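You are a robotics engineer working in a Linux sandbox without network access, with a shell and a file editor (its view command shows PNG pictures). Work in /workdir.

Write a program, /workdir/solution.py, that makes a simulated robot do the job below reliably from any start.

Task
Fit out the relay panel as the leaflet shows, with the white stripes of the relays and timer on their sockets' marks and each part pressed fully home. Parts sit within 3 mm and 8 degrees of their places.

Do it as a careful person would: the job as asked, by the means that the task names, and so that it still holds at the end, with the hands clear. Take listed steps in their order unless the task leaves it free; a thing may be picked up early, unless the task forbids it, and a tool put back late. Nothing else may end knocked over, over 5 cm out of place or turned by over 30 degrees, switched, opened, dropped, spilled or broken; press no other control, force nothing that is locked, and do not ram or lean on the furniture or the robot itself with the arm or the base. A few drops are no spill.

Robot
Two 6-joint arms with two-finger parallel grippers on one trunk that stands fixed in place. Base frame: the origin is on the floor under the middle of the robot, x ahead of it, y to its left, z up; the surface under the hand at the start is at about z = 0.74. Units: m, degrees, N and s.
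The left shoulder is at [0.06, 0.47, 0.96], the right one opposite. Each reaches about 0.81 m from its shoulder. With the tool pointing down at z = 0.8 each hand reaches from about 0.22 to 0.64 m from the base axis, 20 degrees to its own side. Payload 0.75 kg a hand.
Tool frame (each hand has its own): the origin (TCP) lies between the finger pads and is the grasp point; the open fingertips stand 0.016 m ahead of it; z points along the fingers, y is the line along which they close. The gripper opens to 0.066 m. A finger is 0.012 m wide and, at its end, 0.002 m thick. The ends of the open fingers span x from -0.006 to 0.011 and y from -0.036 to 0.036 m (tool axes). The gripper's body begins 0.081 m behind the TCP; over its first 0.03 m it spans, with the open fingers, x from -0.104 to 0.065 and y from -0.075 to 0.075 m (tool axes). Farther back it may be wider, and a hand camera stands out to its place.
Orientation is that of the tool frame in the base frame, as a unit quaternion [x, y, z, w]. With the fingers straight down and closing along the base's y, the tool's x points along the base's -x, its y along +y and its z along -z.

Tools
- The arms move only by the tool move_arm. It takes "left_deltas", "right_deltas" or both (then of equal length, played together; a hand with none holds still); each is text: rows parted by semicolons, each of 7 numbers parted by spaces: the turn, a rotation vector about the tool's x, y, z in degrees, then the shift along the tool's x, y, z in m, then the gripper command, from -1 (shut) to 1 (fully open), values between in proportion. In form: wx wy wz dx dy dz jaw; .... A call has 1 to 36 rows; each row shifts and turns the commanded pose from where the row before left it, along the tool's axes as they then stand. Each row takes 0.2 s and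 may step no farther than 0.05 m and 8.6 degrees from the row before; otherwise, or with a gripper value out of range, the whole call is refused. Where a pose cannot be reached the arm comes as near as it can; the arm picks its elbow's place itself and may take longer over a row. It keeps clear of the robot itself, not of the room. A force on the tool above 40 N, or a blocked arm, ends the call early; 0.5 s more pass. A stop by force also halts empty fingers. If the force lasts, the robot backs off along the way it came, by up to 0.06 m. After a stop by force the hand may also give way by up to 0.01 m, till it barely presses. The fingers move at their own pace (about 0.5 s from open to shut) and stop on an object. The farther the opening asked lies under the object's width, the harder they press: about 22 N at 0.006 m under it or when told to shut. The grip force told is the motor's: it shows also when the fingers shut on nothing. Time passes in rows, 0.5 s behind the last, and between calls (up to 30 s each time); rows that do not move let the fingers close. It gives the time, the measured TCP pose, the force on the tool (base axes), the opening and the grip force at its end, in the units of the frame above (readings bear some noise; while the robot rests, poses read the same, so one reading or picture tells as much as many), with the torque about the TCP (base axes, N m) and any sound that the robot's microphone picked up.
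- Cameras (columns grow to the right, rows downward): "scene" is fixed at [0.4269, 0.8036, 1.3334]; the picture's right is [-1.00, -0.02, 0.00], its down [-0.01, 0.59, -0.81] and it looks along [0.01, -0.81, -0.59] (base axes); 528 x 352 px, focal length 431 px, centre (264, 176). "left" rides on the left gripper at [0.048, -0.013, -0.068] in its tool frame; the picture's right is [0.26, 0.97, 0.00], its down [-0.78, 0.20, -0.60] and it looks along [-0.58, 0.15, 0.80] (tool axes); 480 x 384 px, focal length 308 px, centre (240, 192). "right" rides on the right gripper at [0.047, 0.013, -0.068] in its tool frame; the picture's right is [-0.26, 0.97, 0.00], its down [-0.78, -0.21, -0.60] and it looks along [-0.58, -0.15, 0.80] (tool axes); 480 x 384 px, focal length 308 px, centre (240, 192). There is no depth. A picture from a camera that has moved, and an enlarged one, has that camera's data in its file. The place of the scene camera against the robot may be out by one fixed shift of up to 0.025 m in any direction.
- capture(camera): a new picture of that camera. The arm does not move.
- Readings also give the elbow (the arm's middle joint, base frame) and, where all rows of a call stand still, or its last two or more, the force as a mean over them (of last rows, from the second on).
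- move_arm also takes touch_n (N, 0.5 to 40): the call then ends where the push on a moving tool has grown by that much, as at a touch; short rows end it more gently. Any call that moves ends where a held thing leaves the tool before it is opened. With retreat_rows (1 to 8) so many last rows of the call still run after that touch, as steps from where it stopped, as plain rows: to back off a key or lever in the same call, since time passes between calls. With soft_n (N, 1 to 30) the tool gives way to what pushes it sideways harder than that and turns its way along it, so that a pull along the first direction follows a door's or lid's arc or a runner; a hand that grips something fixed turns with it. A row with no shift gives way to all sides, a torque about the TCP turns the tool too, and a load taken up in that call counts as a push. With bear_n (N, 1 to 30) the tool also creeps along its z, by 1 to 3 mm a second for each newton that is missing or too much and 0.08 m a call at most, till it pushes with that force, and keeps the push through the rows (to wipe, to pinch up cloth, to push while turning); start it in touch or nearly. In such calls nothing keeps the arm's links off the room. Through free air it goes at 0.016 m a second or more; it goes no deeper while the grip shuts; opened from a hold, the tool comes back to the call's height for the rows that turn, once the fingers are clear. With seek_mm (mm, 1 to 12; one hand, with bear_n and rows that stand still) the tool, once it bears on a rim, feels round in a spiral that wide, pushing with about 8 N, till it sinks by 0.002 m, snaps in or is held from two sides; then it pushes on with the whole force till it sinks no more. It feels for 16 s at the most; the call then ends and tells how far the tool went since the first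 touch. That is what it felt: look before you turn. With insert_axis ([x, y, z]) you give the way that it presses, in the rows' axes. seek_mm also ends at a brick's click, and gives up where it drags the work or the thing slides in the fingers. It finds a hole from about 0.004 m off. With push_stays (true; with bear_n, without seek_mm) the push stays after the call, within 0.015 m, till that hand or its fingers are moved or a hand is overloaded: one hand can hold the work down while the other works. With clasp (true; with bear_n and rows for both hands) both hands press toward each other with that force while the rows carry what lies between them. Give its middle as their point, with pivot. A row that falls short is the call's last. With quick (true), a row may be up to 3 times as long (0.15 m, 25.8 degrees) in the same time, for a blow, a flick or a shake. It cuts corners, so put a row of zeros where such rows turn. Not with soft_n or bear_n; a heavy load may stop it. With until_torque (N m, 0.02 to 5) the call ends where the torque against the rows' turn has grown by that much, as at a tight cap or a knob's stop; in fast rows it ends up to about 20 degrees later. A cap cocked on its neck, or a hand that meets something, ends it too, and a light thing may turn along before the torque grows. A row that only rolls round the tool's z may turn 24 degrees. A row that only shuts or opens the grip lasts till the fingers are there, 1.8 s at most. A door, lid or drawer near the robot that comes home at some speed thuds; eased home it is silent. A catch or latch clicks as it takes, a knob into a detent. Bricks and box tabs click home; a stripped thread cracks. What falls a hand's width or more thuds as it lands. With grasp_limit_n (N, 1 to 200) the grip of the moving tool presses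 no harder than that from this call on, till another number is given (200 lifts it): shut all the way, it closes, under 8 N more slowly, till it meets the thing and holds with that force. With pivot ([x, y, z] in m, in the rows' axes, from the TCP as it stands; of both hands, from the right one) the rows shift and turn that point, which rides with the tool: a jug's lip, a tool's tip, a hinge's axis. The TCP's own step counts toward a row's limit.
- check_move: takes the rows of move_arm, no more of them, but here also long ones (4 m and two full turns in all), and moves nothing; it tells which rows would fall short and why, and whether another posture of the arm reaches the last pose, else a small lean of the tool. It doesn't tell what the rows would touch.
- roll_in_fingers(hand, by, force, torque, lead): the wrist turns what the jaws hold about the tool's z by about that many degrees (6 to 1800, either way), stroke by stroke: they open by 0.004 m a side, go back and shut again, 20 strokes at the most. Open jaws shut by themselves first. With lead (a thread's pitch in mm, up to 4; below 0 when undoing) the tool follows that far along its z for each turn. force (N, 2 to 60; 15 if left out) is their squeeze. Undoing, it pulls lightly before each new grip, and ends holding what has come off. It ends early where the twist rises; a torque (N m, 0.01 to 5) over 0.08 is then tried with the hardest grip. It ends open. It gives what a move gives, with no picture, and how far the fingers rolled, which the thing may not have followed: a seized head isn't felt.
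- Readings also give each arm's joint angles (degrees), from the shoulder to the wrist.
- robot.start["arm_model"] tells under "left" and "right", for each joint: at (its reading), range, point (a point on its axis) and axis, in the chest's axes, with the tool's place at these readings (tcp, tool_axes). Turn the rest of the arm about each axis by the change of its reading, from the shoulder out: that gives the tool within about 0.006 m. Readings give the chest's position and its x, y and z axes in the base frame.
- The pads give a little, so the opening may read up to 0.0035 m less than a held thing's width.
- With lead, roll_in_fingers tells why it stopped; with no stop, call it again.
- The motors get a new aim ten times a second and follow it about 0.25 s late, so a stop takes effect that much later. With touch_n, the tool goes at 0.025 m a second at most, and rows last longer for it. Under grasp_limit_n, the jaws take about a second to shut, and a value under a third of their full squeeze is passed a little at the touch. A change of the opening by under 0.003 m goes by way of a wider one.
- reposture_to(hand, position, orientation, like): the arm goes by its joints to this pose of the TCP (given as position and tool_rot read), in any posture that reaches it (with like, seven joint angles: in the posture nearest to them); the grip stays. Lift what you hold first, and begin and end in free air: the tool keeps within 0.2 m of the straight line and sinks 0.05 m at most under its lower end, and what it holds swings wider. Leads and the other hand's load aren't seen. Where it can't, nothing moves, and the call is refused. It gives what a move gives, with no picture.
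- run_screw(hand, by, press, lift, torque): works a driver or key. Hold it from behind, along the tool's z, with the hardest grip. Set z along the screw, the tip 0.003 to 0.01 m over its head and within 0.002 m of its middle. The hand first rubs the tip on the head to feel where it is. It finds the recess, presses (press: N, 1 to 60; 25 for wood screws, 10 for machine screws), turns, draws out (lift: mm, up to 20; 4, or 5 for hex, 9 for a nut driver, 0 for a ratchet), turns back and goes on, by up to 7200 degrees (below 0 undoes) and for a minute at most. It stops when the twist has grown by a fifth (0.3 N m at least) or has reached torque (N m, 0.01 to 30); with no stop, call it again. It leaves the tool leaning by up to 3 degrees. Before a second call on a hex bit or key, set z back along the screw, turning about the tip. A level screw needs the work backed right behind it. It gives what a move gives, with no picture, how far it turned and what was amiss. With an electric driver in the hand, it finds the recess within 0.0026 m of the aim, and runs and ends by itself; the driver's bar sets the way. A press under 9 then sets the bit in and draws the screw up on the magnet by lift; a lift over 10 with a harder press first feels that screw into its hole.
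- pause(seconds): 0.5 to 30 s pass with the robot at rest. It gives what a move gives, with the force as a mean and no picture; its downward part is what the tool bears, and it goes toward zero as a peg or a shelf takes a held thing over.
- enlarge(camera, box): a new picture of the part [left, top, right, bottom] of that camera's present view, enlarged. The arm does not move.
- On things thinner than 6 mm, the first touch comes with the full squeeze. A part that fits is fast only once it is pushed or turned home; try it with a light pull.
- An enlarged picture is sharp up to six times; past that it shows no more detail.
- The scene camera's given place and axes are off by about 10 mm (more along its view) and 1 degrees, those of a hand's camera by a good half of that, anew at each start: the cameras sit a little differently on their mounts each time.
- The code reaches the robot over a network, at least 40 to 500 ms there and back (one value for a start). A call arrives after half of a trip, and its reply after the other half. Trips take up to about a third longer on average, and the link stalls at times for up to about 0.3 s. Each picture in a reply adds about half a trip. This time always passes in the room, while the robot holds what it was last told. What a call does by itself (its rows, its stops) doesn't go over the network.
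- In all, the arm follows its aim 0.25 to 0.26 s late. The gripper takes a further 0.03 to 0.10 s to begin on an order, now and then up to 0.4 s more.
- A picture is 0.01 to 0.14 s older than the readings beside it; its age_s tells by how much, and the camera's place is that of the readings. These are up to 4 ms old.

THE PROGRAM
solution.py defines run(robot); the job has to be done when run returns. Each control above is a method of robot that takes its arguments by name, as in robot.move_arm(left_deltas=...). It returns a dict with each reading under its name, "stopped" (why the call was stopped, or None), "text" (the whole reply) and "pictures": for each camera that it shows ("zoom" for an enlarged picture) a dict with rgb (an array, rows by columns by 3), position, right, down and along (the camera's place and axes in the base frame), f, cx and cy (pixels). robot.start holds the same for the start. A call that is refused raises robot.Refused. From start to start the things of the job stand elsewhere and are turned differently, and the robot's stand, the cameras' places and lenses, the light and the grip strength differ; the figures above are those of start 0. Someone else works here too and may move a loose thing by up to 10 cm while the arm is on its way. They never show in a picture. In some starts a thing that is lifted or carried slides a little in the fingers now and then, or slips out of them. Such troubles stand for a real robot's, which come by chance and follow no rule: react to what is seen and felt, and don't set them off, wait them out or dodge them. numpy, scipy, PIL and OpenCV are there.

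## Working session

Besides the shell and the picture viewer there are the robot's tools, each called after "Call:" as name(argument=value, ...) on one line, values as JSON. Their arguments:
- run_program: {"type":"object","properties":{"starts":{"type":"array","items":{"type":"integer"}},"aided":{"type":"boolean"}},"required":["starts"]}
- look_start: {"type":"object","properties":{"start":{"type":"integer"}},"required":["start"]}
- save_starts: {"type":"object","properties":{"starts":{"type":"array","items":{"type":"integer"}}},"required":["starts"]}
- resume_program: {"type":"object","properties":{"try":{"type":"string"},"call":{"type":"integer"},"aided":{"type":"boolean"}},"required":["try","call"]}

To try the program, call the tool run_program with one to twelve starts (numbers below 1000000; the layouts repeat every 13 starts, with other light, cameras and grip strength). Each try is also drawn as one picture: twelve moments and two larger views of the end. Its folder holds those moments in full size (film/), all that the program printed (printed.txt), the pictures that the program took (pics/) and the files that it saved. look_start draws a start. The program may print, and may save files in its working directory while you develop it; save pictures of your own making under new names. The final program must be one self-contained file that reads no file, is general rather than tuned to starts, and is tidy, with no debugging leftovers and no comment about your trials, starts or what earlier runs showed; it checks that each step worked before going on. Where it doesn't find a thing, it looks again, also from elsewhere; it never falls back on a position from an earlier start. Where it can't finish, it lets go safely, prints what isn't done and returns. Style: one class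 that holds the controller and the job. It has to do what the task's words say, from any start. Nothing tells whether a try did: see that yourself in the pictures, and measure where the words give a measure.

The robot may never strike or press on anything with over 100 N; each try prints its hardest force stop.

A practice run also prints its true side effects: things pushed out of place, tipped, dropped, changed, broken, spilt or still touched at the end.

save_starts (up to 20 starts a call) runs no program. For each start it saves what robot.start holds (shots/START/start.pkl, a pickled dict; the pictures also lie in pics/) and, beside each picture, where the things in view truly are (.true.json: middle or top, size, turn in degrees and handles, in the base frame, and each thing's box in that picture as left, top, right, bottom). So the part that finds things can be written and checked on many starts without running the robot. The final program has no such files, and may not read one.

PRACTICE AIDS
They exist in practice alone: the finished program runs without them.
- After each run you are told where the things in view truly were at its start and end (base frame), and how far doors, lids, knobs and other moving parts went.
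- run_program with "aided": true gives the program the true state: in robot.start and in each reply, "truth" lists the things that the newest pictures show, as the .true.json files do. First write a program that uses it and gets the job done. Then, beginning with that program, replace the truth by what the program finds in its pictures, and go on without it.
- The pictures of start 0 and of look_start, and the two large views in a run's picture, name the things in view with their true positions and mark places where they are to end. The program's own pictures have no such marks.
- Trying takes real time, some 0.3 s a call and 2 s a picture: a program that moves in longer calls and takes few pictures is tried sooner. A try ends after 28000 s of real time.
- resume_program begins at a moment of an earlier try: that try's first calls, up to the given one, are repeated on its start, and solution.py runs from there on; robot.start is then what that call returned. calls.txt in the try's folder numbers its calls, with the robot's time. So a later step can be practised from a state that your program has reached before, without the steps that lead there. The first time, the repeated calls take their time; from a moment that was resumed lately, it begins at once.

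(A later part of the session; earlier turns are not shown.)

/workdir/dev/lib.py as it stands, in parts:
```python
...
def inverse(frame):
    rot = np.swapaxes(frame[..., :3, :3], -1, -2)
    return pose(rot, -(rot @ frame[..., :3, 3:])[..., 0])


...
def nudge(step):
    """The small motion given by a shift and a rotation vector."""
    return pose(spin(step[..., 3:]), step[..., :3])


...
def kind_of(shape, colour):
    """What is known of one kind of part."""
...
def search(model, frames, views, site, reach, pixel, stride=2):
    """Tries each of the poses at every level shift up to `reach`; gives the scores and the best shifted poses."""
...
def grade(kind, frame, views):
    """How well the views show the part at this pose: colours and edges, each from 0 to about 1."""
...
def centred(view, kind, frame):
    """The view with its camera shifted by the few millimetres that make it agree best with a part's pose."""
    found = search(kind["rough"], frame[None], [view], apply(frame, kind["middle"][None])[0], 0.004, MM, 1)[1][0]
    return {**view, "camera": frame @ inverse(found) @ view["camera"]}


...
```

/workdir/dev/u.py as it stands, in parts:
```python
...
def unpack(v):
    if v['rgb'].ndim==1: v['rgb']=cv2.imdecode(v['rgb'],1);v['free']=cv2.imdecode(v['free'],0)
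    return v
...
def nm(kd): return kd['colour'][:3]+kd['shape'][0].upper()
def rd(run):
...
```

```bash
cd /workdir && cat src/c_vision.py && cat dev/x_base.py dev/u.py dev/t_views.py dev/t_raw.py
```

```text
# ---------------------------------------------------------------- pictures

LOOK_DOWN = np.diag([1.0, -1.0, -1.0])
DIRECTIONS = 8


def camera_of(picture):
    left, _, right = np.linalg.svd(np.array([picture["right"], picture["down"], picture["along"]]).T)
    return pose(left @ right, picture["position"])


def make_view(picture, camera):
    """A picture with its camera's pose; `free` marks the pixels that show the room."""
    rgb = np.ascontiguousarray(picture["rgb"], np.uint8)
    return {"rgb": rgb, "camera": camera, "f": picture["f"], "free": np.ones(rgb.shape[:2], np.uint8),
            "centre": np.array([picture["cx"], picture["cy"]]) - 0.5, "burnt": (rgb.max(2) >= 248).mean() > 0.2,
            "balance": np.ones(3, np.float32)}


def lens(view):
    return np.array([[view["f"], 0, view["centre"][0]], [0, view["f"], view["centre"][1]], [0, 0, 1]])


def project(view, seen):
    """Pixels of points given in the camera's frame."""
    return seen[..., :2] / np.maximum(seen[..., 2:], 1e-3) * view["f"] + view["centre"]


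def pixels(view, points):
    return project(view, apply(inverse(view["camera"]), points))


def lookup(image, at):
    """The image's values at the pixels; zero outside it."""
    column, row = np.moveaxis(np.rint(at).astype(int), -1, 0)
    rows, columns = image.shape[:2]
    values = image[row.clip(0, rows - 1), column.clip(0, columns - 1)]
    values[(row < 0) | (row >= rows) | (column < 0) | (column >= columns)] = 0
    return values


def without(view, things, grow):
    """The view with these solids, each lot at its pose, left out; `grow` is a margin in millimetres."""
    free = view["free"].copy()
    for solids, frame in things:
        for rings, _ in solids:
            seen = apply(inverse(view["camera"]) @ frame, rings.reshape(-1, 3))
            if seen[:, 2].max() > 0.02:
                hull = cv2.convexHull(np.rint(project(view, seen).clip(-3e4, 3e4)).astype(np.int32))
                cv2.fillConvexPoly(free, hull, 0)
                cv2.polylines(free, [hull], True, 0, 1 + int(2 * grow * MM * view["f"] / seen[:, 2].max()))
    return {**view, "free": free}


def rectify(view, site, half, pixel):
    """The view as if its camera looked straight down, cut to a square round the site."""
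    count = int(half / pixel)
    eye = view["camera"][:3, 3]
    seen = LOOK_DOWN @ (site - eye)
    out = {**view, "camera": pose(LOOK_DOWN, eye), "f": seen[2] / pixel, "centre": count - seen[:2] / pixel}
    warp = lens(out) @ LOOK_DOWN @ view["camera"][:3, :3] @ np.linalg.inv(lens(view))
    smooth = cv2.GaussianBlur(view["rgb"], (0, 0), 0.4 * pixel * view["f"] / norm(seen))
    out["rgb"] = cv2.warpPerspective(smooth, warp, (2 * count + 1,) * 2, borderMode=cv2.BORDER_REPLICATE)
    out["free"] = cv2.warpPerspective(view["free"], warp, (2 * count + 1,) * 2, flags=cv2.INTER_NEAREST)
    return out


def ramp(value, low, high):
    return np.clip((value - low) / (high - low), 0, 1)


def colour_classes(rgb):
    hsv = cv2.cvtColor(rgb.reshape(-1, 1, 3).astype(np.float32), cv2.COLOR_RGB2HSV).reshape(rgb.shape)
    hue, depth, light = np.moveaxis(hsv, -1, 0)
    depth = depth * light / (light + 12)

    def tint(middle, width, pale, deep):
        return ramp(np.abs((hue - middle + 180) % 360 - 180), width + 6, width) * ramp(depth, pale, deep)

    mat = tint(158, 24, 0.07, 0.12) * ramp(depth, 0.46, 0.38) * ramp(light, 30, 50)
    plain = ramp(depth, 0.3, 0.18) * (1 - mat)
    return {"red": tint(357, 11, 0.2, 0.35), "orange": tint(21, 8, 0.35, 0.6), "yellow": tint(50, 7, 0.35, 0.5),
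            "green": tint(138, 16, 0.33, 0.45), "blue": tint(221, 11, 0.2, 0.35), "mat": mat,
            "wood": tint(37, 13, 0.13, 0.2), "brass": tint(45, 12, 0.2, 0.35), "clear": 0.5 * (1 - mat),
            "black": ramp(light, 140, 80) * ramp(depth * light, 35, 22) * (1 - mat),
            "white": plain * ramp(light, 100, 190), "grey": plain * ramp(light, 40, 65), "steel": 0.8 * plain}


@functools.cache
def burnt_classes():
    """Tables of the colour classes for a burnt-out picture, where a full channel may stand for a far brighter one."""
    tables = colour_classes(np.moveaxis(np.mgrid[4:384:8, 4:384:8, 4:384:8], 0, -1))
    for axis in range(3):
        tables = {name: np.maximum.reduceat(table, range(32), axis) for name, table in tables.items()}
    return tables


def likeness(view, rgb):
    """How much each of these pixels of the view looks like each of the colours that the models name, from 0 to 1."""
    like = colour_classes(rgb * view["balance"])
    full = (rgb.max(-1) >= 248) & (view["burnt"] | (rgb.min(-1) < 228))
    index = tuple(rgb[full].T // 8)
    for name, table in burnt_classes().items():
        like[name][full] = table[index]
    return like


def unrest(rgb, size):
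    """How much the picture changes in a square of this size round each pixel, for its brightness."""
    return cv2.morphologyEx(rgb, cv2.MORPH_GRADIENT, np.ones((size, size))).max(2) / (rgb.max(2) + 40.0)


def edge_maps(view):
    """For each direction, how surely an edge of that direction runs near each pixel."""
    image = view["rgb"].astype(np.float32)
    dx, dy = (cv2.Sobel(image, -1, *order, scale=0.125) for order in ((1, 0), (0, 1)))
    xx, yy, xy = (dx * dx).sum(2), (dy * dy).sum(2), (dx * dy).sum(2)
    contrast = (xx + yy) / (image.mean(2) + 40) ** 2
    strength = contrast / (contrast + 0.1 ** 2) * np.minimum(contrast / cv2.dilate(contrast + 1e-9, None) * 1.5, 1)
    angle = np.arctan2(2 * xy, xx - yy)
    maps = [strength * ramp(np.cos(angle - 2 * np.pi * k / DIRECTIONS), 0.5, 0.95) for k in range(DIRECTIONS)]
    maps = np.array([cv2.GaussianBlur(cv2.dilate(one, None), (0, 0), 0.9) for one in maps])
    return maps - cv2.blur(maps.mean(0), (9, 9)) - 0.1


def search(model, frames, views, site, reach, pixel, stride=2):
    """Tries each of the poses at every level shift up to `reach`; gives the scores and the best shifted poses."""
    span = norm(apply(frames, model["corners"][::3]) - site).max()
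    steps = np.arange(-int(reach / pixel / stride), int(reach / pixel / stride) + 1) * stride
    across, down = (grid.ravel() for grid in np.meshgrid(steps, steps))
    names, colours = np.unique(model["colours"], return_inverse=True)
    total = np.zeros((len(frames), len(across)), np.float32)
    for view in views:
        view = rectify(view, site, reach + 1.4 * span, pixel)
        like, size = likeness(view, view["rgb"]), len(view["rgb"])
        cues = (np.concatenate([edge_maps(view), [like[name] - 0.35 for name in names]]) * view["free"]).ravel()
        to_camera = inverse(view["camera"]) @ frames
        eyes = inverse(to_camera)[:, None, :3, 3]
        at = project(view, apply(to_camera, model["points"]))
        run = project(view, apply(to_camera, model["points"] + pixel * model["tangents"])) - at
        direction = np.rint(np.arctan2(run[..., 0], -run[..., 1]) / np.pi * DIRECTIONS).astype(int) % DIRECTIONS
        facing = (unit(eyes - model["spots"]) * model["spot_normals"]).sum(-1).clip(0)
        weights = np.hstack([outlined(model, eyes) * norm(run).clip(0, 1), facing]).astype(np.float32)
        channel = np.hstack([direction, np.broadcast_to(DIRECTIONS + colours, facing.shape)])
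        at = np.hstack([at, project(view, apply(to_camera, model["spots"]))])
        at = np.rint(at).astype(int).clip(steps[-1], size - 1 - steps[-1])
        index = (channel * size + at[..., 1]) * size + at[..., 0]
        for score, weight, place in zip(total, weights, index):
            score += weight[weight > 0] @ cues[place[weight > 0, None] + down * size + across]
    best = total.argmax(1)
    return total.max(1), shift(across[best] * pixel, -down[best] * pixel) @ frames


def find_edges(model, frame, view, reach):
    """For each visible point on the model's edges, the three strongest picture edges across it."""
    to_camera = inverse(view["camera"]) @ frame
    index = visible_edges(model, inverse(to_camera)[:3, 3])
    seen = apply(to_camera, model["points"][index])
    at = project(view, seen)
    run = project(view, seen + model["tangents"][index] @ to_camera[:3, :3].T * 1e-4) - at
    keep = (seen[:, 2] > 0.02) & (lookup(view["free"], at) > 0) & (norm(run) * seen[:, 2] > 0.25e-4 * view["f"])
    if not keep.any():
        return None
    index, at, run = index[keep], at[keep], unit(run[keep])
    normal = run[:, ::-1] * [1, -1]
    steps = np.arange(-reach - 1.5, reach + 1.6, 0.5)
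    line = (at[:, None] + steps[:, None] * normal[:, None]).astype(np.float32)
    profile = sum(cv2.remap(view["rgb"], line + (k * run[:, None]).astype(np.float32), None, cv2.INTER_LINEAR,
                            borderMode=cv2.BORDER_REPLICATE).astype(np.float32) for k in (-1.5, -0.5, 0.5, 1.5))
    profile = cv2.GaussianBlur(profile / 4, (5, 1), 1.0)
    slope = norm(profile[:, 2:] - profile[:, :-2])
    before, here, after = slope[:, :-2], slope[:, 1:-1], slope[:, 2:]
    contrast = np.where((here > before) & (here >= after), here / (profile[:, 2:-2].mean(2) + 40), 0)
    place = steps[2:-2] + 0.25 * (after - before) / np.maximum(2 * here - before - after, 1e-6)
    order = np.argsort(-contrast, 1)[:, :3]
    contrast, place = np.take_along_axis(contrast, order, 1), np.take_along_axis(place, order, 1).clip(-99, 99)
    return {"index": index, "normal": normal, "level": (at * normal).sum(1)[:, None] + place,
            "weight": contrast ** 2 / (contrast ** 2 + 0.1 ** 2) * np.sqrt(contrast / (contrast[:, :1] + 1e-9))}


def misfit(model, frame, view, edges, blur):
    """How far each edge point is off in pixels, its weight, and how a nudge of the model moves it."""
    to_camera, points, normal = inverse(view["camera"]) @ frame, model["points"][edges["index"]], edges["normal"]
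    seen = apply(to_camera, points)
    off = edges["level"] - (project(view, seen) * normal).sum(1)[:, None]
    weight = edges["weight"] * np.exp(-0.5 * (off / blur) ** 2)
    support = weight.sum(1)
    rate = np.c_[normal, -(normal * seen[:, :2]).sum(1) / seen[:, 2]] * view["f"] / seen[:, 2:] @ to_camera[:3, :3]
    return (weight * off).sum(1) / (support + 1e-12), support / (support + 0.15), np.c_[rate, np.cross(points, rate)]


def refine(model, frame, views, blurs, prior, anchor=None):
    """Fits the model's edges to the views, from coarse to fine; `blurs` are in millimetres.

    Gives the pose, the information that the views hold on it, and the share of the edges that were found.
    """
    anchor = frame if anchor is None else anchor
    for blur in blurs:
        widths = [max(blur * MM * view["f"] / norm(view["camera"][:3, 3] - frame[:3, 3]), 0.6) for view in views]
        found = [find_edges(model, frame, view, 2.5 * width) for view, width in zip(views, widths)]
        for _ in range(4):
            information, pull, weights = np.zeros((6, 6)), -prior @ offset(anchor, frame), [np.zeros(3)]
            for view, edges, width in zip(views, found, widths):
                if edges:
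                    off, weight, rate = misfit(model, frame, view, edges, width)
                    information += rate.T * weight @ rate / width ** 2
                    pull += rate.T @ (weight * off) / width ** 2
                    weights.append(weight)
            frame = frame @ nudge(np.linalg.solve(information + prior, pull))
    return frame, information, np.concatenate(weights).mean()


def find_mount(view, opening):
    """Where a hand's camera truly sits on its tool, from the outline of the open fingers."""
    model = make_model(finger_solids(opening)[:2], 0.7)
    model["crease"][:] = False
    model["normals"][:, model["points"][:, 2] < -0.022] = 0
    index = visible_edges(model, view["camera"][:3, 3])
    points, outward = model["points"][index], unit(model["normals"].sum(0)[index]) * 0.8 * MM
    light = ramp(cv2.GaussianBlur(view["rgb"].max(2).astype(np.float32), (0, 0), 1.0), 30, 100)
    moves = np.stack(np.meshgrid(*[np.linspace(-22, 22, 41) * MM] * 3), -1).reshape(41, -1, 1, 3)
    contrast = np.array([(lookup(light, pixels(view, (points + outward)[::3] + move))
                          - lookup(light, pixels(view, (points - outward)[::3] + move))).sum(1) for move in moves])
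    start = pose(at=moves.reshape(-1, 3)[contrast.argmax()])
    fingers, _, support = refine(model, start, [view], (1, 0.5, 0.25, 0.2), stiffness(5, 0.4), np.eye(4))
    return inverse(fingers) @ view["camera"], support


def balance_of(views, panel):
    """The gains that take the colour cast out of a camera, judged by the mat round the panel."""
    mat = apply(panel, np.array([(x, y, 0) for x in (-0.13, -0.11, 0.11, 0.13) for y in np.arange(-0.25, 0.15, 0.01)]))
    colours = np.concatenate([lookup(view["rgb"] * view["free"][..., None], pixels(view, mat)) for view in views])
    colours = colours[(colours.min(1) > 40) & (colours.max(1) < 248)]
    return np.float32([0.84, 1, 0.945] / np.median(colours / colours[:, 1:2], 0) if len(colours) > 30 else [1, 1, 1])
import pickle,time,traceback
cv2.setNumThreads(1)
np.set_printoptions(precision=1,suppress=True,linewidth=200)
U=np.array([1e3]*3+[57.3]*3)
def kind_named(n):
    if 'timer' in n: return kind_of('relay','grey')
    if 'fuse cover' in n: return kind_of('cover','grey')
    for s in('fuse','plug','relay'):
        if n.endswith(s): return kind_of(s,n.split()[0])
def nm(kd): return kd['colour'][:3]+kd['shape'][0].upper()
class Dev(PanelFitter):
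    def __init__(s,robot):
        s.logf=open('log.txt','w');s.df=open('data.pkl','wb');s.n=0;s.now=[];s.calls=0;s.t0=time.time()
        class R:
            def __getattr__(_,n):
                f=getattr(robot,n)
                if n in('start','Refused'): return f
                def g(**k):
                    s.calls+=1;r=f(**k)
                    if n in('capture','enlarge'): t=r.get('truth') or [];s.now=t['things'] if isinstance(t,dict) else t
                    if r.get('heard'): s.note('heard',r['heard'])
                    return r
                return g
        super().__init__(R())
    def note(s,*w):
        if w[0]=='step': return s.save('state',s.reading['time'],w[1],[{**p,'kind':(p['kind']['shape'],p['kind']['colour'])} for p in s.parts],s.clutter[::2,::2].astype(np.float16))
        if 'MISHAP' in str(w[0]) and not isinstance(w[1],RuntimeError): w=(*w,[l for l in traceback.format_exc().splitlines() if 'File' in l][-4:])
        if str(w[0]).startswith('===='): w=(*w[:-1],w[-1]*1e3,'call',s.calls,'cpu %.0f real %.0f'%(time.process_time(),time.time()-s.t0))
        print('%.0f'%s.reading['time'],*['%.2f'%x if isinstance(x,(float,np.floating)) else ' '.join(str(x).split()) for x in w],file=s.logf,flush=True)
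        if s.reading['time']>LIMIT and str(w[0]).startswith('===='): raise SystemError('time')
    def save(s,*x): pickle.dump(x,s.df);s.df.flush()
    def look(s,*a,**k):
        v=super().look(*a,**k);v['n']=s.n;s.n+=1
        s.save('view',{**v,'truth':s.now,'t':s.reading['time'],'rgb':cv2.imencode('.png',v['rgb'])[1].ravel(),'free':cv2.imencode('.png',v['free'])[1].ravel()});return v
    def find_panel(s):
        V=super().find_panel();s.save('cal',s.panel,[(v['camera'],v['balance']) for v in V],s.errors,s.mounts,s.sightings);return V
    def seen(s,what,f,V,g,fits=None):
        P=s.panel;d=P[:3,3]-[round((P[0,3]-.03)/.05)*.05+.03,round((P[1,3]-.01)/.05)*.05+.01,.74]
        c=[t for t in s.now if kind_named(t['name']) is f['kind']];o=''
        if c: t=min(c,key=lambda t:norm(t['centre']+d-middle_of(f)));o=('err',(middle_of(f)-t['centre']-d)*1e3,'tilt',t['tilt'],int(np.degrees(np.arccos(f['pose'][2,2].clip(-1,1)))),'yaw',t['yaw'],int(np.degrees(np.arctan2(-f['pose'][1,1],-f['pose'][0,1]))))
        s.note(what,[v['n'] for v in V],nm(f['kind']),'g',f['grade'],'o',f['outline'],*(('from',nm(g['kind']),g['grade'],fits[0]['grade'],len(fits)) if fits else ()),'moved',(middle_of(f)-middle_of(g))*1e3,int(norm(offset(g['pose'],f['pose'])[3:])*57.3),*o,f.get('stripe',''))
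        s.save('fit',what,[(v['n'],v['camera']) for v in V],f['kind']['shape'],f['kind']['colour'],f['pose'],(g['kind']['shape'],g['kind']['colour'],g['pose']))
    def play(s,h,o,**k):
        a=s.aim[h];r=super().play(h,o,**k);s.save('move',h,np.array([a,*o]),s.read_pose(h),s.tool(h),s.reading[h+'_wrist_force'],s.reading['time'],s.opening(h))
        if not r: s.note('stop' if k else 'STOPPED',str(s.reading['stopped'])[:110],[l for l in s.reading['text'].split('\n') if 'short' in l])
        return r
LIMIT=3500
def run(robot):
    s=Dev(robot)
    try: s.fit_out()
    except Exception: s.note([l for l in traceback.format_exc().splitlines() if 'File' in l][-4:],traceback.format_exc().splitlines()[-1])
    s.note('END cpu %.0f real %.0f'%(time.process_time(),time.time()-s.t0),'home',sum(bool(p.get('home')) for p in s.parts))
import os; os.environ['OPENBLAS_NUM_THREADS']='1'
import sys,pickle,time,glob
from PIL import Image
for _f in sorted(glob.glob('/workdir/src/*.py')): exec(compile(open(_f).read(),_f,'exec'))
np.set_printoptions(precision=2,suppress=True,linewidth=170)
U=np.array([1e3]*3+[57.3]*3)
def draw(view,items,scale=1,box=None,col=(255,0,255)):
    im=cv2.resize(view['rgb'],None,fx=scale,fy=scale,interpolation=cv2.INTER_CUBIC)
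    fr=cv2.resize(view['free'],im.shape[1::-1],interpolation=cv2.INTER_NEAREST);im[fr==0]=im[fr==0]//2+np.uint8([50,0,0])
    for model,T in items:
        M=inverse(view['camera'])@T;idx=visible_edges(model,inverse(M)[:3,3]);Y=apply(M,model['points'][idx])
        for u,v in (project(view,Y[Y[:,2]>0.01])+0.5)*scale-0.5:
            if abs(u)<1e4 and abs(v)<1e4: cv2.circle(im,(int(u*16),int(v*16)),10,col,-1,cv2.LINE_AA,4)
    if box is not None: im=im[int(box[1]*scale):int(box[3]*scale),int(box[0]*scale):int(box[2]*scale)]
    return im
def crop(view,p,half=0.05,n=200):
    Y=apply(inverse(view['camera']),np.array([p]))[0];c=project(view,Y);k=n/2/(half*view['f']/Y[2])
    A=np.array([[k,0,n/2-k*c[0]],[0,k,n/2-k*c[1]]])
    return dict(balance=view.get('balance'),burnt=view.get('burnt'),rgb=cv2.warpAffine(view['rgb'],A,(n,n),flags=cv2.INTER_CUBIC),free=cv2.warpAffine(view['free'],A,(n,n),flags=cv2.INTER_NEAREST),camera=view['camera'],f=view['f']*k,centre=A@np.r_[view['centre'],1])
def sheet(ims,cols,out='/workdir/view/a.png',labels=None):
    h,w=ims[0].shape[:2];S=np.zeros((-(-len(ims)//cols)*h,cols*w,3),np.uint8)
    for i,im in enumerate(ims):
        im=np.ascontiguousarray(im if im.shape[:2]==(h,w) else cv2.resize(im,(w,h)))
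        if labels:
            for c,t in(((0,0,0),3),((255,255,0),1)): cv2.putText(im,str(labels[i]),(2,12),0,.42,c,t,cv2.LINE_AA)
        S[i//cols*h:i//cols*h+h,i%cols*w:i%cols*w+w]=im
    Image.fromarray(S).save(out)
def nominal(start,h):
    m=start['arm_model'][h];u,_,vt=np.linalg.svd(np.array(m['tool_axes']).T)
    return inverse(pose(u@vt,np.array(m['tcp'])+[0,0,.96]))@camera_of(start['pictures'][h])
def kind_named(n):
    if 'timer' in n: return kind_of('relay','grey')
    if 'fuse cover' in n: return kind_of('cover','grey')
    for s in('fuse','plug','relay'):
        if n.endswith(s): return kind_of(s,n.split()[0])
def truths(P,T):
    d=P[:3,3]-[round((P[0,3]-.03)/.05)*.05+.03,round((P[1,3]-.01)/.05)*.05+.01,.74];out=[]
    for t in T:
        if kind_named(t['name']) and not any(norm(t['centre']+d-o[1])<.01 for o in out): out.append((kind_named(t['name']),t['centre']+d,t))
    return out

def unpack(v):
    if v['rgb'].ndim==1: v['rgb']=cv2.imdecode(v['rgb'],1);v['free']=cv2.imdecode(v['free'],0)
    return v
def load(k):
    P,V,T=pickle.load(open(f'/workdir/dev/sv/{k}.pkl','rb'))
    for v in V: unpack(v);v['burnt']=(v['rgb'].max(2)>=248).mean()>.2
    for h in SIDE:
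        W=[v for v in V if v['hand']==h];b=balance_of(W,P)
        for v in W: v['balance']=b
    return P,V,T,raise_map(bare_map(),STATION,P)
def nm(kd): return kd['colour'][:3]+kd['shape'][0].upper()
def rd(run):
    f=open(glob.glob(f'/workdir/runs/{run}/data.pkl')[0],'rb');D={'view':[],'fit':[],'state':[],'move':[],'cal':[]}
    while 1:
        try: x=pickle.load(f)
        except Exception: break
        D[x[0]].append(x[1] if x[0]=='view' else x[1:])
    if D['cal']:
        D['P']=D['cal'][0][0];D['ns']=len(D['cal'][0][1]);D['fx']=raise_map(bare_map(),STATION,D['P'])
        for v,(c,b) in zip(D['view'],D['cal'][0][1]): v['camera']=c;v['balance']=b
    return D
def state(D,t):
    s=[s for s in D['state'] if s[0]<=t+.6][-1];C=cv2.resize(s[3].astype(np.float32),MAP_SIZE[::-1],interpolation=0);C[C<TABLE+.002]=TABLE
    return [dict(kind=a,pose=D['P']@b,home=True) for a,b in steps_of_job()][-s[1]:],[{**p,'kind':kind_of(*p['kind'])} for p in s[2]],C
def hmap(H,box=(.2,.9,-.6,.6),top=.12,k=1):
    a,b=cells(np.array([[box[0],box[2]],[box[1],box[3]]])).astype(int);h=H[a[1]:b[1],a[0]:b[0]][::-1,::-1]
    im=cv2.applyColorMap((((h-TABLE)/top).clip(0,1)**.6*255).astype(np.uint8),cv2.COLORMAP_TURBO)[...,::-1]
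    return cv2.resize(im,None,fx=k,fy=k,interpolation=0)
"""RUN cols size n...: views with their fits (size 0 = whole picture)"""
exec(open('/workdir/dev/u.py').read())
ims=[];L=[];size=int(sys.argv[3]);D=rd(sys.argv[1])
for a in sys.argv[4:]:
    if '_' in a: D=rd(a);continue
    n=int(a);v=unpack(D['view'][n]);it=[]
    for w,V,s,c,T,g in D['fit']:
        for k,cam in V:
            if k==n: v['camera']=cam;it=[(kind_of(s,c)['rough' if size else 'fine'],T)];m=middle_of(dict(kind=kind_of(s,c),pose=T))
    ims.append(draw(crop(v,m,.045,size) if size and it else v,it));L.append(n)
sheet(ims,int(sys.argv[2]),labels=L)
"""RUN cols size n...: raw crops round fits"""
exec(open('/workdir/dev/u.py').read())
ims=[];L=[];size=int(sys.argv[3]);D=rd(sys.argv[1])
for a in sys.argv[4:]:
    if '_' in a: D=rd(a);continue
    n=int(a);v=unpack(D['view'][n]);m=None
    for w,V,s,c,T,g in D['fit']:
        for k,cam in V:
            if k==n: v['camera']=cam;m=middle_of(dict(kind=kind_of(s,c),pose=T))
    ims.append((crop(v,m,.045,size) if size and m is not None else v)['rgb']);L.append(n)
sheet(ims,int(sys.argv[2]),labels=L)
```

```bash
cd /workdir && grep -n -E "more|orange|pass|MISHAP" runs/035_start103/log.txt | cut -c1-220 | head -80
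```

```text
20:147 pass False 8 ['greenfuse', 'redfuse', 'greycover', 'redplug', 'yellowplug', 'blueplug', 'blackplug', 'bluerelay', 'orangerelay', 'greyrelay']
34:238 more [-0.1 -1.1 -0.3 -0.3] blue
35:245 more [-0.1 -0.8 -0.4 -0.2] blue
48:306 pass True 3 ['blackplug', 'orangerelay']
49:306 pass False 16 ['blackplug', 'orangerelay']
58:383 pass True 6 ['blackplug', 'orangerelay']
86:590 pass False 8 ['orangerelay']
87:590 pass True 3 ['orangerelay']
88:590 pass False 16 ['orangerelay']
89:590 pass True 6 ['orangerelay']
392:1243 MISHAP the part isn't where it was
575:1681 pass False 8 ['bluerelay', 'orangerelay', 'greyrelay']
581:1716 more [ 0.6 -0.9 -0.2 -0.2] blue
582:1723 more [ 0.4 -0.6 -0.4 -0.2] blue
583:1723 pass True 3 ['orangerelay']
584:1723 pass False 16 ['orangerelay']
585:1723 pass True 6 ['orangerelay']
609:1886 pass False 8 ['orangerelay']
610:1886 pass True 3 ['orangerelay']
611:1886 pass False 16 ['orangerelay']
612:1886 pass True 6 ['orangerelay']
635:2051 pass False 8 ['bluerelay', 'orangerelay', 'greyrelay']
641:2089 more [ 0.6 -0.9 -0.3 0.3] orange
643:2091 more [ 0.9 -1. -0.3 0.5] orange
645:2104 pass True 3 []
646:2104 pass False 16 []
647:2104 pass True 6 []
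648:2104 ==== MOVE orange relay 11.19 left [533.7 378.4 755.7] call 941 cpu 290 real 2037
666:2157 ==== MOVE orange relay 6.31 left [341.2 81.6 756.9] call 966 cpu 294 real 2078
696:2232 ==== MOVE orange relay 1.33 left [524.7 216.4 776.6] call 999 cpu 299 real 2139
```

```bash
cd /workdir && sed -n '30,37p;576,582p;636,644p' runs/035_start103/log.txt | cut -c1-220; cd dev; python3 t_raw.py 035_start103 4 260 229 230 231 232
```

```text
212 inspect [37, 38] bluP g 1.15 o 0.83 moved [0. 0.3 0.1] 0 err [-0.8 -0.3 -0.3] tilt 0 0 yaw -25.00 -24 
221 inspect [39, 40] greC g 1.00 o 0.73 moved [ 0.1 -0.5 1. ] 0 err [1.7 0.1 0.2] tilt 0 0 yaw 4.00 -176 
234 inspect [41, 42] oraR g 1.11 o 0.84 moved [-1.3 0.9 1.1] 90 err [-3.7 1.6 -0.6] tilt 90 89 yaw -116.00 -65 [ 0.9 -0.8 -0. 0. ]
238 aligned 43 0.11 [-0.5 -0.8 -0.2 0.1 0.5 0.2]
238 more [-0.1 -1.1 -0.3 -0.3] blue
245 more [-0.1 -0.8 -0.4 -0.2] blue
253 inspect [45, 46] greC g 1.04 o 0.74 moved [-0.2 0.1 0.7] 1 err [ 2.1 -0.8 -0.8] tilt 0 0 yaw -88.00 92 
260 aligned 47 0.61 [-0.4 -0.8 0.4 -0.4 0.3 0.1]
1698 aligned 227 0.66 [ 0.2 0.8 0.3 0.3 0.1 -0. ]
1702 aligned 228 0.67 [ 0.5 0.7 0.1 0.1 -0.2 0.1]
1702 inspect [227, 228] greR g 1.32 o 0.82 moved [ 0. 0.1 -0.2] 1 err [-1. 0.6 -0. ] tilt 0 0 yaw -74.00 -73 [ 1.5 -1.5 -1.1 -1.6]
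1712 inspect [229, 230] oraR g 1.15 o 0.83 moved [-1.2 0.7 -0.1] 90 err [-3.4 1. -0.8] tilt 90 90 yaw -116.00 -24 [ 0.9 -0.6 -0. 0. ]
1716 aligned 231 0.54 [-2.5 0.6 -7.7 0.8 0.3 -0. ]
1716 more [ 0.6 -0.9 -0.2 -0.2] blue
1723 more [ 0.4 -0.6 -0.4 -0.2] blue
2068 aligned 281 0.67 [ 1.1 0.4 -0.1 0.1 -0.1 0.1]
2072 aligned 282 0.68 [ 0.5 0.6 -0.3 0.1 -0.1 0.1]
2072 inspect [281, 282] greR g 1.33 o 0.83 moved [ 0.1 0.1 -0.2] 0 err [-0.9 0.7 0.1] tilt 0 0 yaw -74.00 -73 [ 1.7 -1.5 -1.1 -1.6]
2082 inspect [283, 284] oraR g 1.07 o 0.85 moved [-1.6 0.4 1.2] 90 err [-3.8 0.9 -0.3] tilt 90 90 yaw -116.00 -31 [ 0.2 -0.7 -0.3 0. ]
2089 aligned 285 0.69 [-3.7 4. -7.5 0.4 0.1 -0.4]
2089 more [ 0.6 -0.9 -0.3 0.3] orange
2091 aligned 286 0.61 [-6.7 2.1 -4.1 -0.4 0.1 -1.1]
2091 more [ 0.9 -1. -0.3 0.5] orange
2104 inspect [287, 288] bluR g 0.93 o 0.84 moved [-0.9 -0.1 -1.9] 0 err [-2.5 -1.3 -1. ] tilt 0 0 yaw -129.00 -129 [ 2.5 -1.3 -0.9 -1.3]
```

View /workdir/view/a.png

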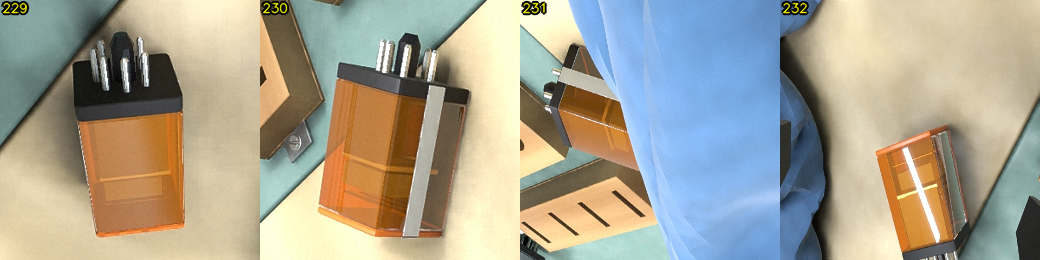

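```bash
cd /workdir/dev && cat > t_more.py <<'EOF'
exec(open('/workdir/dev/u.py').read())
import re
for r in sorted(glob.glob('/workdir/runs/03[05]_*')):
    L=open(r+'/log.txt').read().splitlines()
    if not any(' more ' in l for l in L): continue
    D=rd(r.split('/')[-1]);last=None
    for l in L:
        m=re.search(r'inspect \[(.*?)\]',l)
        if m: last=[int(x) for x in m.group(1).split(',')];k=0
        if ' more ' in l:
            k+=1;n=last[-1]+k
            w,V,s,c,T,g=[f for f in D['fit'] if f[0]=='inspect' and f[1][0][0]==last[0]][0]
            kd=kind_of(s,c);v=unpack(D['view'][n])
            al=[x for x in L if re.search(r'aligned %d '%n,x)]
            if al:
                sup=float(al[0].split()[3]);o=np.array(re.search(r'\[(.*)\]',al[0]).group(1).split(),float)/U
                if sup>.5: v['camera']=D['P']@inverse(D['P']@nudge(o))@v['camera']
            v=centred(v,kd,T)
            print(r[-12:],n,nm(kd),'%.2f %.2f'%tuple(grade(kd,T,[v])),l[:60])
EOF
python3 t_more.py
```

```text
/030_start84 33 greR 0.83 0.82 232 more [ 0. -0.4 -1.1 -0.3] grey
/030_start84 34 greR 0.82 0.80 234 more [ 0.1 -0.3 -1.1 -0.6] grey
/030_start84 202 greR 0.75 0.78 1795 more [ 0. -0.1 -0.7 -1.4] grey
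/030_start84 203 greR 0.63 0.77 1799 more [ 0.1 -1. -1.4 -0.3] grey
/030_start85 59 greR 1.08 0.81 344 more [ 2.1 -1.1 -0.4 -0.4] grey
/030_start87 43 greR 0.47 0.73 276 more [ 0.7 -0.4 -0.8 -1.6] blue
/030_start87 153 bluR 0.63 0.63 1208 more [ 1.3 -0.6 -1.1 -1.6] blue
/030_start89 40 oraR 0.77 0.83 302 more [ 0.7 -0.3 -0.8 -1.2] orange
/030_start89 41 oraR 0.88 0.83 308 more [ 0.4 -0.2 -0.5 -0.5] orange
/030_start89 204 oraR 0.85 0.83 2018 more [ 0.8 -0.2 -0.6 -0.8] orange
/030_start90 46 oraR 0.69 0.84 320 more [ 1. -0.8 -0.3 -0.2] orange
/030_start90 47 oraR 0.86 0.77 331 more [ 1.3 -0.8 -0.2 -0.1] orange
/030_start91 85 oraR 0.88 0.80 602 more [ 1.2 -0.5 -0.4 -1.2] orange
/030_start92 48 oraR 0.71 0.78 330 more [ 3.4 -0.4 -0.2 -0.5] orange
/030_start92 49 oraR 0.75 0.84 338 more [ 3.7 -0.4 -0.4 -0.5] orange
/030_start92 262 oraR 0.81 0.82 2300 more [ 4.5 -1. -0.6 -0.9] orange
/030_start93 53 bluR 0.55 0.66 339 more [ 0.5 -0.7 -0.3 0. ] blue
/030_start93 54 bluR 0.70 0.79 341 more [ 1.2 -0.7 -0.2 0. ] blue
/030_start93 87 oraR 0.68 0.85 604 more [ 3.5 -0.1 -0.3 -0.8] orange
/030_start93 88 oraR 0.67 0.85 606 more [ 3.4 -0.3 -0.4 -1. ] orange
/030_start94 52 bluR 0.76 0.82 362 more [ 1.4 -0.3 -0.3 -1.1] blue
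/030_start94 57 bluR 0.75 0.81 421 more [ 3.6 -0.6 -0.3 -0.5] blue
/030_start95 58 bluR 0.72 0.79 429 more [ 1.2 -0.4 -0.6 -1.3] blue
/030_start96 45 greR 0.83 0.82 331 more [ 0.3 -1.1 -0.6 0. ] grey
/030_start96 46 greR 0.90 0.79 337 more [ 0.7 -1. -0.4 0. ] grey
035_start100 45 greR 0.46 0.69 344 more [ 0.6 -0.3 -0.8 -1.2] blue
035_start100 187 greR 0.49 0.67 1552 more [ 0.8 -0.3 -0.8 -0.9] blue
035_start100 250 bluR 0.67 0.75 2315 more [ 1.4 -0.6 -0.9 -1.5] blue
035_start102 46 oraR 0.81 0.79 334 more [ 0.8 -0.3 -0.7 -1.1] orange
035_start102 47 oraR 0.81 0.84 341 more [ 0.3 -0.3 -0.4 -1.1] orange
035_start102 212 oraR 0.66 0.72 2016 more [ 0.4 -0.3 -0.6 -1.4] orange
035_start102 213 oraR 0.76 0.85 2021 more [ 1. -0.5 -0.7 -1.4] orange
035_start103 43 oraR 0.10 0.08 238 more [-0.1 -1.1 -0.3 -0.3] blue
035_start103 44 oraR 0.64 0.81 245 more [-0.1 -0.8 -0.4 -0.2] blue
035_start103 231 oraR 0.46 0.48 1716 more [ 0.6 -0.9 -0.2 -0.2] blue
035_start103 232 oraR 0.68 0.86 1723 more [ 0.4 -0.6 -0.4 -0.2] blue
035_start103 285 oraR 0.72 0.77 2089 more [ 0.6 -0.9 -0.3 0.3] orange
035_start103 286 oraR 0.73 0.75 2091 more [ 0.9 -1. -0.3 0.5] orange
035_start104 53 greR 0.49 0.76 336 more [ 2.7 -0.5 -0.3 -0.7] blue
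035_start104 54 greR 0.48 0.76 341 more [ 3.1 -0.8 -0.4 -0.7] blue
035_start104 89 oraR 0.84 0.80 628 more [ 0.7 -0.4 -0.7 -0.9] orange
035_start104 100 greR 0.62 0.72 736 more [ 0.7 -0.5 -0.9 -1.7] grey
035_start105 44 oraR 0.70 0.82 252 more [ 3.7 -0.5 -0.3 -0.9] orange
035_start105 59 bluR 0.63 0.82 358 more [ 1.1 -0.5 -1. -1.4] blue
035_start105 60 bluR 0.58 0.83 363 more [ 1.5 -0.3 -0.6 -1.2] blue
035_start107 47 greR 0.89 0.84 300 more [ 0.9 -0.6 -0.8 -1.5] grey
035_start107 54 bluR 0.63 0.77 348 more [ 0.5 -0.1 -0.5 -0.8] blue
035_start107 55 bluR 0.69 0.82 353 more [ 1.1 -0.4 -0.6 -1.1] blue
035_start107 64 bluR 0.70 0.81 449 more [ 3.9 -0.8 -0.2 -0.7] blue
035_start107 209 greR 0.69 0.81 1706 more [ 3.2 -0.9 -0.5 -0.7] grey
035_start107 215 greR 0.62 0.76 1778 more [ 2.7 -1.1 -0.6 -0.9] grey
035_start107 216 greR 0.68 0.81 1787 more [ 2.8 -1. -0.6 -0.8] grey
035_start108 57 bluR 0.67 0.75 409 more [ 1.5 -0.4 -0.4 -1.5] blue
/035_start97 45 greR 0.82 0.83 292 more [ 0.2 -0.3 -1.3 -0.7] grey
/035_start97 46 greR 0.72 0.80 295 more [ 0.1 -0.6 -1.1 -0.4] grey
```

```bash
cd /workdir && cat src/d_arm.py src/e_plan.py
```

```text
# ---------------------------------------------------------------- the arms' geometry

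SIDE = {"left": 1, "right": -1}
OTHER = {"left": "right", "right": "left"}
SHOULDER = {hand: np.array([0.06, 0.47 * side, 0.96]) for hand, side in SIDE.items()}
ELBOW_AHEAD, UPPER_ARM, FOREARM, HAND = 0.0595, 0.3, 0.3, 0.1997
STRETCH = 0.602
FULL_OPENING = 0.066
PARKED = np.array([0.0, -35, 115, 0, 90, 0])
JOINT_ENDS = np.array([170, 69.8, 170, 170, 122, 173])
SPRINGS = np.array([80, 330, 280, 65, 110, 30])


def forward(hand, angles):
    """Tool pose for joint angles in degrees."""
    waist, shoulder, elbow, twist, wrist, roll = np.moveaxis(angles, -1, 0)
    return (shift(*SHOULDER[hand]) @ turn("z", waist) @ turn("y", shoulder) @ shift(ELBOW_AHEAD, 0, UPPER_ARM)
            @ turn("y", elbow) @ shift(z=FOREARM) @ turn("z", twist) @ turn("y", wrist) @ turn("z", roll)
            @ shift(z=HAND))


def wrist_of(hand, tool):
    return tool[..., :3, 3] - HAND * tool[..., :3, 2] - SHOULDER[hand]


def joints(hand, tool):
    """Joint angles for a tool pose; a pose out of reach is drawn toward the shoulder."""
    x, y, z = np.moveaxis(wrist_of(hand, tool), -1, 0)
    out = np.minimum(np.hypot(x, y), np.sqrt(np.maximum(STRETCH ** 2 - z ** 2, 0)))
    upper, kink = np.hypot(ELBOW_AHEAD, UPPER_ARM), np.arctan2(ELBOW_AHEAD, UPPER_ARM)
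    bend = np.arccos(np.clip((out ** 2 + z ** 2 - upper ** 2 - FOREARM ** 2) / (2 * upper * FOREARM), -1, 1))
    lean = np.arctan2(out, z) - np.arctan2(FOREARM * np.sin(bend), upper + FOREARM * np.cos(bend))
    waist = np.arctan2(y, x)
    forearm = turn("z", np.degrees(waist)) @ turn("y", np.degrees(lean + bend))
    rest = np.swapaxes(forearm, -1, -2) @ tool
    return np.degrees(np.stack([waist, lean - kink, bend + kink, np.arctan2(rest[..., 1, 2], rest[..., 0, 2]),
                                np.arccos(np.clip(rest[..., 2, 2], -1, 1)),
                                np.arctan2(rest[..., 2, 1], -rest[..., 2, 0])], -1))


def strain(hand, tool):
    """How near a pose takes the arm to its limits: 0 is easy, infinite is out of reach."""
    waist, shoulder, elbow, twist, wrist, roll = np.moveaxis(joints(hand, tool), -1, 0)
    near = np.array([ramp(norm(wrist_of(hand, tool)), 0.54, 0.595), ramp(np.abs(waist), 90, 110),
                     ramp(shoulder, 63, 69.5), ramp(elbow, 130, 150), ramp(np.abs(twist), 60, 120),
                     ramp(wrist, 35, 14), ramp(wrist, 105, 120), ramp(np.abs(roll), 150, 168)])
    return np.where(near.max(0) < 1, (near ** 2).sum(0), np.inf)


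def droop(angles):
    """How far gravity pulls each joint past its command, after a move downward."""
    shoulder, elbow, _, wrist = np.moveaxis(np.radians(angles[..., 1:5]), -1, 0)
    reach = np.stack([np.sin(shoulder + 0.2), np.sin(shoulder + elbow), np.sin(shoulder + elbow + wrist)], -1)
    return reach @ np.array([[0, 0.5, 0, 0, 0, 0], [0, 0.3, 0.1, 0, 0, 0], [0, 0.1, 0.1, 0, 0.1, 0]])


def flexing(hand, angles, force):
    """By how many degrees a force on the tool bends each of the soft joints."""
    levers = (forward(hand, angles + 0.01 * np.eye(6)) - forward(hand, angles))[:, :3, 3] / np.radians(0.01)
    return np.degrees(levers @ force / SPRINGS)


def pushing(hand, tool, depth):
    """The pose to aim at, about `depth` lower, so that the soft joints push straight down from this one."""
    angles = joints(hand, tool)
    bend = flexing(hand, angles, -0.1 * UP)
    return forward(hand, angles + bend * depth / (forward(hand, angles) - forward(hand, angles + bend))[2, 3])


def between(a, b, shares):
    """Poses along the straight way from a to b."""
    return a @ nudge(offset(a, b) * np.asarray(shares)[:, None])


def paced(path, stride):
    """Picks the rows of a move from a finely divided path, so that it starts and ends gently."""
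    steps = offset(path[:-1], path[1:])
    along = np.r_[0, np.cumsum(np.maximum(norm(steps[:, :3]) / stride, norm(steps[:, 3:]) / np.radians(7.5)))]
    count = int(along[-1]) + 4
    pace = np.minimum(np.minimum(np.arange(1, count + 1) / 2, np.arange(count, 0, -1) / 4), 1)
    place = np.interp(np.cumsum(pace) / pace.sum() * along[-1], along, np.arange(len(path)))
    index = np.minimum(place.astype(int), len(steps) - 1)
    return path[index] @ nudge(steps[index] * (place - index)[:, None])


def hand_points(opening):
    """Points on the fingers and, with some room to spare, round the gripper, its camera and the wrist."""
    def grid(x0, x1, y0, y1, z, step):
        xs, ys = (np.linspace(a, b, int((b - a) / step) + 2) for a, b in ((x0, x1), (y0, y1)))
        return [(x, y, z) for x in xs for y in ys]

    levels, spans = (-72, -47, -28, 17), ((-33, -33, -19, -1), (33, 33, 18, 8), (0, 2, 4, 0), (36, 32, 23, 2))
    finger = np.array([point for z in (17, 14, 11, 8, 4, 0, -5, -10, -16, -22, -28, -37, -47, -60)
                       for point in grid(*(np.interp(z, levels, span) for span in spans), z, 10)])
    finger = finger * MM + [0, opening / 2, 0]
    body = (grid(-44, 30, -86, 86, -67, 13) + grid(-44, 30, -86, 86, -100, 22) + grid(42, 71, -30, 30, -63, 13)
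            + grid(42, 71, -30, 30, -90, 15) + grid(-110, -50, -29, 29, -89, 15) + grid(-127, -60, -29, 29, -108, 20))
    for z in (-130, -165, -200, -235):
        body += grid(-48, 35, -40, 40, z, 28)
    return np.vstack([finger, finger * [1, -1, 1], np.array(body) * MM])


# ---------------------------------------------------------------- calibration

JOINT_DOUBT = [0.9, 0.5, 0.5, 3.0, 2.5, 3.0]
MOUNT_DOUBT = [0.15 * MM] * 3 + [np.radians(0.3)] * 3


def panel_pose(errors):
    return shift(errors[0], errors[1], TABLE) @ turn("z", errors[2])


def arm_errors(errors, hand):
    """A hand's joint offsets and the nudge of its camera, out of all the calibrated numbers."""
    return errors[3:].reshape(2, 2, 6)[list(SIDE).index(hand)]


def calibrate(errors, mounts, sightings):
    """Finds the panel's place and the arms' errors that explain where the cameras saw the panel."""
    doubt = np.r_[1, 1, 30, (JOINT_DOUBT + MOUNT_DOUBT) * 2]
    stacks = {hand: [np.array(column) for column in zip(*seen)] for hand, seen in sightings.items() if seen}

    def misfits(guess):
        rows = []
        for hand, (angles, cameras, scales) in stacks.items():
            offsets, mount = arm_errors(guess, hand)
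            expected = forward(hand, angles + offsets) @ nudge(mount) @ mounts[hand]
            rows.append(scales @ offset(expected, panel_pose(guess) @ cameras)[..., None])
        return np.concatenate(rows)[..., 0]

    for outlier in (1e6, 100, 20):
        now = misfits(errors)
        rates = np.array([(misfits(errors + step) - now).ravel() / 1e-4 for step in np.diag(doubt) * 1e-4])
        weighted = rates * np.repeat(1 / (1 + (now ** 2).sum(1) / outlier), 6)
        errors = errors - doubt * np.linalg.solve(weighted @ rates.T + np.eye(len(doubt)),
                                                  weighted @ now.ravel() + errors / doubt)
    return errors


# ---------------------------------------------------------------- the height of things on the bench

CELL = 0.002
MAP_CORNER = np.array([0.15, -0.8])
MAP_SIZE = (420, 792)


def cells(points):
    return ((points[..., :2] - MAP_CORNER) / CELL)[..., ::-1]


def bare_map():
    """The bench, and the robot's own base at its near edge."""
    heights = np.full(MAP_SIZE, TABLE, np.float32)
    heights[:int((0.19 - MAP_CORNER[0]) / CELL)] = 0.84
    return heights


def raise_map(heights, solids, frame):
    """Enters the solids, standing at this pose, in a map of heights."""
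    for rings, _ in solids:
        rings = apply(frame, rings)
        normals, anchors = facets(rings)
        at = cells(rings.reshape(-1, 3))[:, ::-1]
        box = tuple(slice(*np.clip([int(low), int(high) + 2], 0, size))
                    for low, high, size in zip(at.min(0), at.max(0), MAP_SIZE))
        ground = np.moveaxis(np.mgrid[box], 0, -1) * CELL + MAP_CORNER
        rise = np.where(np.abs(normals[:, 2]) < 1e-6, 1e-6, normals[:, 2])
        level = ((normals * anchors).sum(1) - ground @ normals[:, :2].T) / rise
        top, bottom = level[..., rise > 0].min(-1), level[..., rise < 0].max(-1)
        heights[box] = np.maximum(heights[box], np.where(top > bottom, top, 0))
    return heights


def padded(heights, margin):
    """The map with everything grown sideways by the margin."""
    size = 2 * round(margin / CELL) + 1
    return cv2.dilate(heights, cv2.getStructuringElement(cv2.MORPH_ELLIPSE, (size, size)))


def headroom(heights, frames, points):
    """How far the points stand above the map, at the least, for each of the poses."""
    placed = apply(frames, points)
    return (placed[..., 2] - np.maximum(lookup(heights, cells(placed).clip(0)), TABLE)).min(-1)


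def finger_plane(tool):
    """The steepest way up along which the fingers slide past what lies between them."""
    return unit(UP - tool[:3, 1] * tool[2, 1])


# ---------------------------------------------------------------- where to look from

CAMERA = np.array([0.048, 0, -0.068])
NEAR = (0.2, 0.27, 0.35, 0.45)
FAR = (0.3, 0.36, 0.45)


def viewing_poses(hand, point, distance, slant):
    """Tool poses that show the point between the open fingers, `slant` degrees off the tool's axis."""
    bearing = np.degrees(np.arctan2(*(point - SHOULDER[hand])[1::-1]))
    lean, swing, roll = (grid.ravel() for grid in np.meshgrid(
        np.arange(-24, 85, 12), np.arange(-36, 37, 12), np.arange(-160, 161, 20)))
    ahead = CAMERA + distance * turn("y", -slant)[:3, 2]
    tools = (pose(at=point) @ turn("z", bearing) @ turn("y", 180 - lean) @ turn("x", swing) @ turn("z", roll)
             @ pose(at=-ahead))
    return tools[strain(hand, tools) < 0.8]


def sight_lines(tools, point):
    return unit(apply(tools, CAMERA[None])[..., 0, :] - point)


def survey_poses(hand, panel):
    """Poses, high over the bench, that show a hand's side of the work place from several directions."""
    side, chosen = SIDE[hand], []
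    for x, y, toward in ((0, 0, (0, 0.7)), (0, 0, (-0.7, 0)), (-0.16, 0.02, (0, 0)), (-0.16, 0.18, (0, -0.3)),
                         (-0.16, 0.33, (0, 0.1)), (-0.12, 0.2, (0.4, 0.3)), (0, 0.17, (0, 0)), (0, 0.33, (-0.3, -0.4)),
                         (0.13, 0.3, (0, 0)), (0.13, 0.18, (-0.2, 0.6)), (0.14, 0.05, (0, 0)),
                         (0.13, 0.2, (-0.7, -0.2))):
        point = apply(panel, np.array([[x, y * side, 0]]))[0]
        tools = np.concatenate([viewing_poses(hand, point, distance, 21) for distance in (0.35, 0.4)])
        tools = tools[tools[:, 2, 3] > np.where(tools[:, 0, 3] > panel[0, 3] + 0.06, 1.03, 0.98)]
        if len(tools):
            wanted = unit(np.array([toward[0], toward[1] * side, 1]))
            cost = norm(sight_lines(tools, point) - wanted) + 0.1 * strain(hand, tools)
            chosen.append(tools[np.argmin(cost + np.abs(joints(hand, tools)[:, 5]) / 1500)])
    return chosen


def arm_points(hand, tool):
    """Points along the middle of an arm, from its shoulder to its tool."""
    angles = joints(hand, tool)
    elbow = turn("z", angles[..., 0]) @ turn("y", angles[..., 1]) @ shift(ELBOW_AHEAD, 0, UPPER_ARM)
    knots = [0 * elbow[..., :3, 3], elbow[..., :3, 3], wrist_of(hand, tool), tool[..., :3, 3] - SHOULDER[hand]]
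    return SHOULDER[hand] + np.concatenate([np.linspace(a, b, 6, axis=-2) for a, b in zip(knots, knots[1:])], -2)


def hand_solids(opening):
    """The fingers, the gripper with its cameras and the wrist, in the tool's frame."""
    return finger_solids(opening) + [
        block(0, 0, 48, opening / MM + 64, -72, -50, "black"), block(-7, 0, 64, 162, -98, -72, "black"),
        block(56, 0, 24, 56, -92, -64, "black"), block(-82, 0, 80, 50, -140, -92, "black"),
        block(-12, 0, 64, 66, -240, -98, "black")]


def in_sight(eyes, points, heights, blockers=()):
    """For each eye, the share of the points that neither things on the bench nor the solids hide from it."""
    rays = unit(eyes[:, None] - points)
    steps = points[:, None] + rays[:, :, None] * np.r_[np.arange(6, 60, 6), np.arange(60, 220, 16)][:, None] * MM
    clear = steps[..., 2] > lookup(heights, cells(steps))
    for rings in blockers:
        normals, anchors = facets(rings)
        clear &= (steps @ normals.T > (normals * anchors).sum(1) + 2 * MM).any(-1)
    return clear.all(-1).mean(-1)


def lookout(hand, now, points, heights, clutter, shun, elevation, distances, busy=None):
    """The cost of the best pose from which a hand's camera sees the points, and that pose.

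    It looks from another side than the eyes in `shun`. `busy` is the other hand's pose and opening, if that stays.
    """
    site = points.mean(0)
    tools = np.concatenate([viewing_poses(hand, site, distance, 21) for distance in distances])
    eyes = apply(tools, CAMERA[None])[:, 0]
    lines = unit(eyes - site)
    costs = (norm(eyes - site) + np.abs(np.degrees(np.arcsin(lines[:, 2])) - elevation) / 60
             + 0.3 * strain(hand, tools) + np.abs(joints(hand, tools) - joints(hand, now)).max(-1) / 500)
    for eye in shun:
        costs += ramp(lines @ unit(eye - site), 0.5, 1) ** 2
    if busy:
        costs[arms_apart(hand, tools, busy[0]) < 0.21] = np.inf
    index = np.argsort(costs)[:min(np.isfinite(costs).sum(), 600)]
    blanket = padded(np.maximum(heights, clutter).clip(TABLE + 0.055), 0.03)
    index = index[headroom(blanket, tools[index], hand_points(FULL_OPENING)[::3]) > 0.04]
    if not len(index):
        return np.inf, None
    blockers = [apply(busy[0], rings) for rings, _ in hand_solids(busy[1])] if busy else ()
    costs = costs[index] - 2.5 * in_sight(eyes[index], points, heights, blockers)
    return costs.min(), tools[index[costs.argmin()]]


def arms_apart(hand, tools, other):
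    """For each pose of a hand, how near the middle of its arm comes to that of the other arm."""
    return norm(arm_points(hand, tools)[:, :, None] - arm_points(OTHER[hand], other)).min((1, 2))


def hover_pose(hand, tool, heights):
    """A pose on the way to a grasp, clear of all things, from which the hand's camera sees the part."""
    backs = np.array([0.04, 0.07, 0.1, 0.14])
    poses = shift(z=0.03) @ tool @ shift(z=-backs)
    lifts = (0.028 - headroom(padded(heights, 0.012), poses, hand_points(FULL_OPENING))).clip(0)
    poses = shift(z=lifts) @ poses
    ahead = unit(apply(inverse(poses) @ tool, PAD[None])[:, 0] - CAMERA)
    return poses[np.argmin(lifts + backs + ramp(ahead[:, 0], -0.15, 0.3) + np.isinf(strain(hand, poses)))]
```

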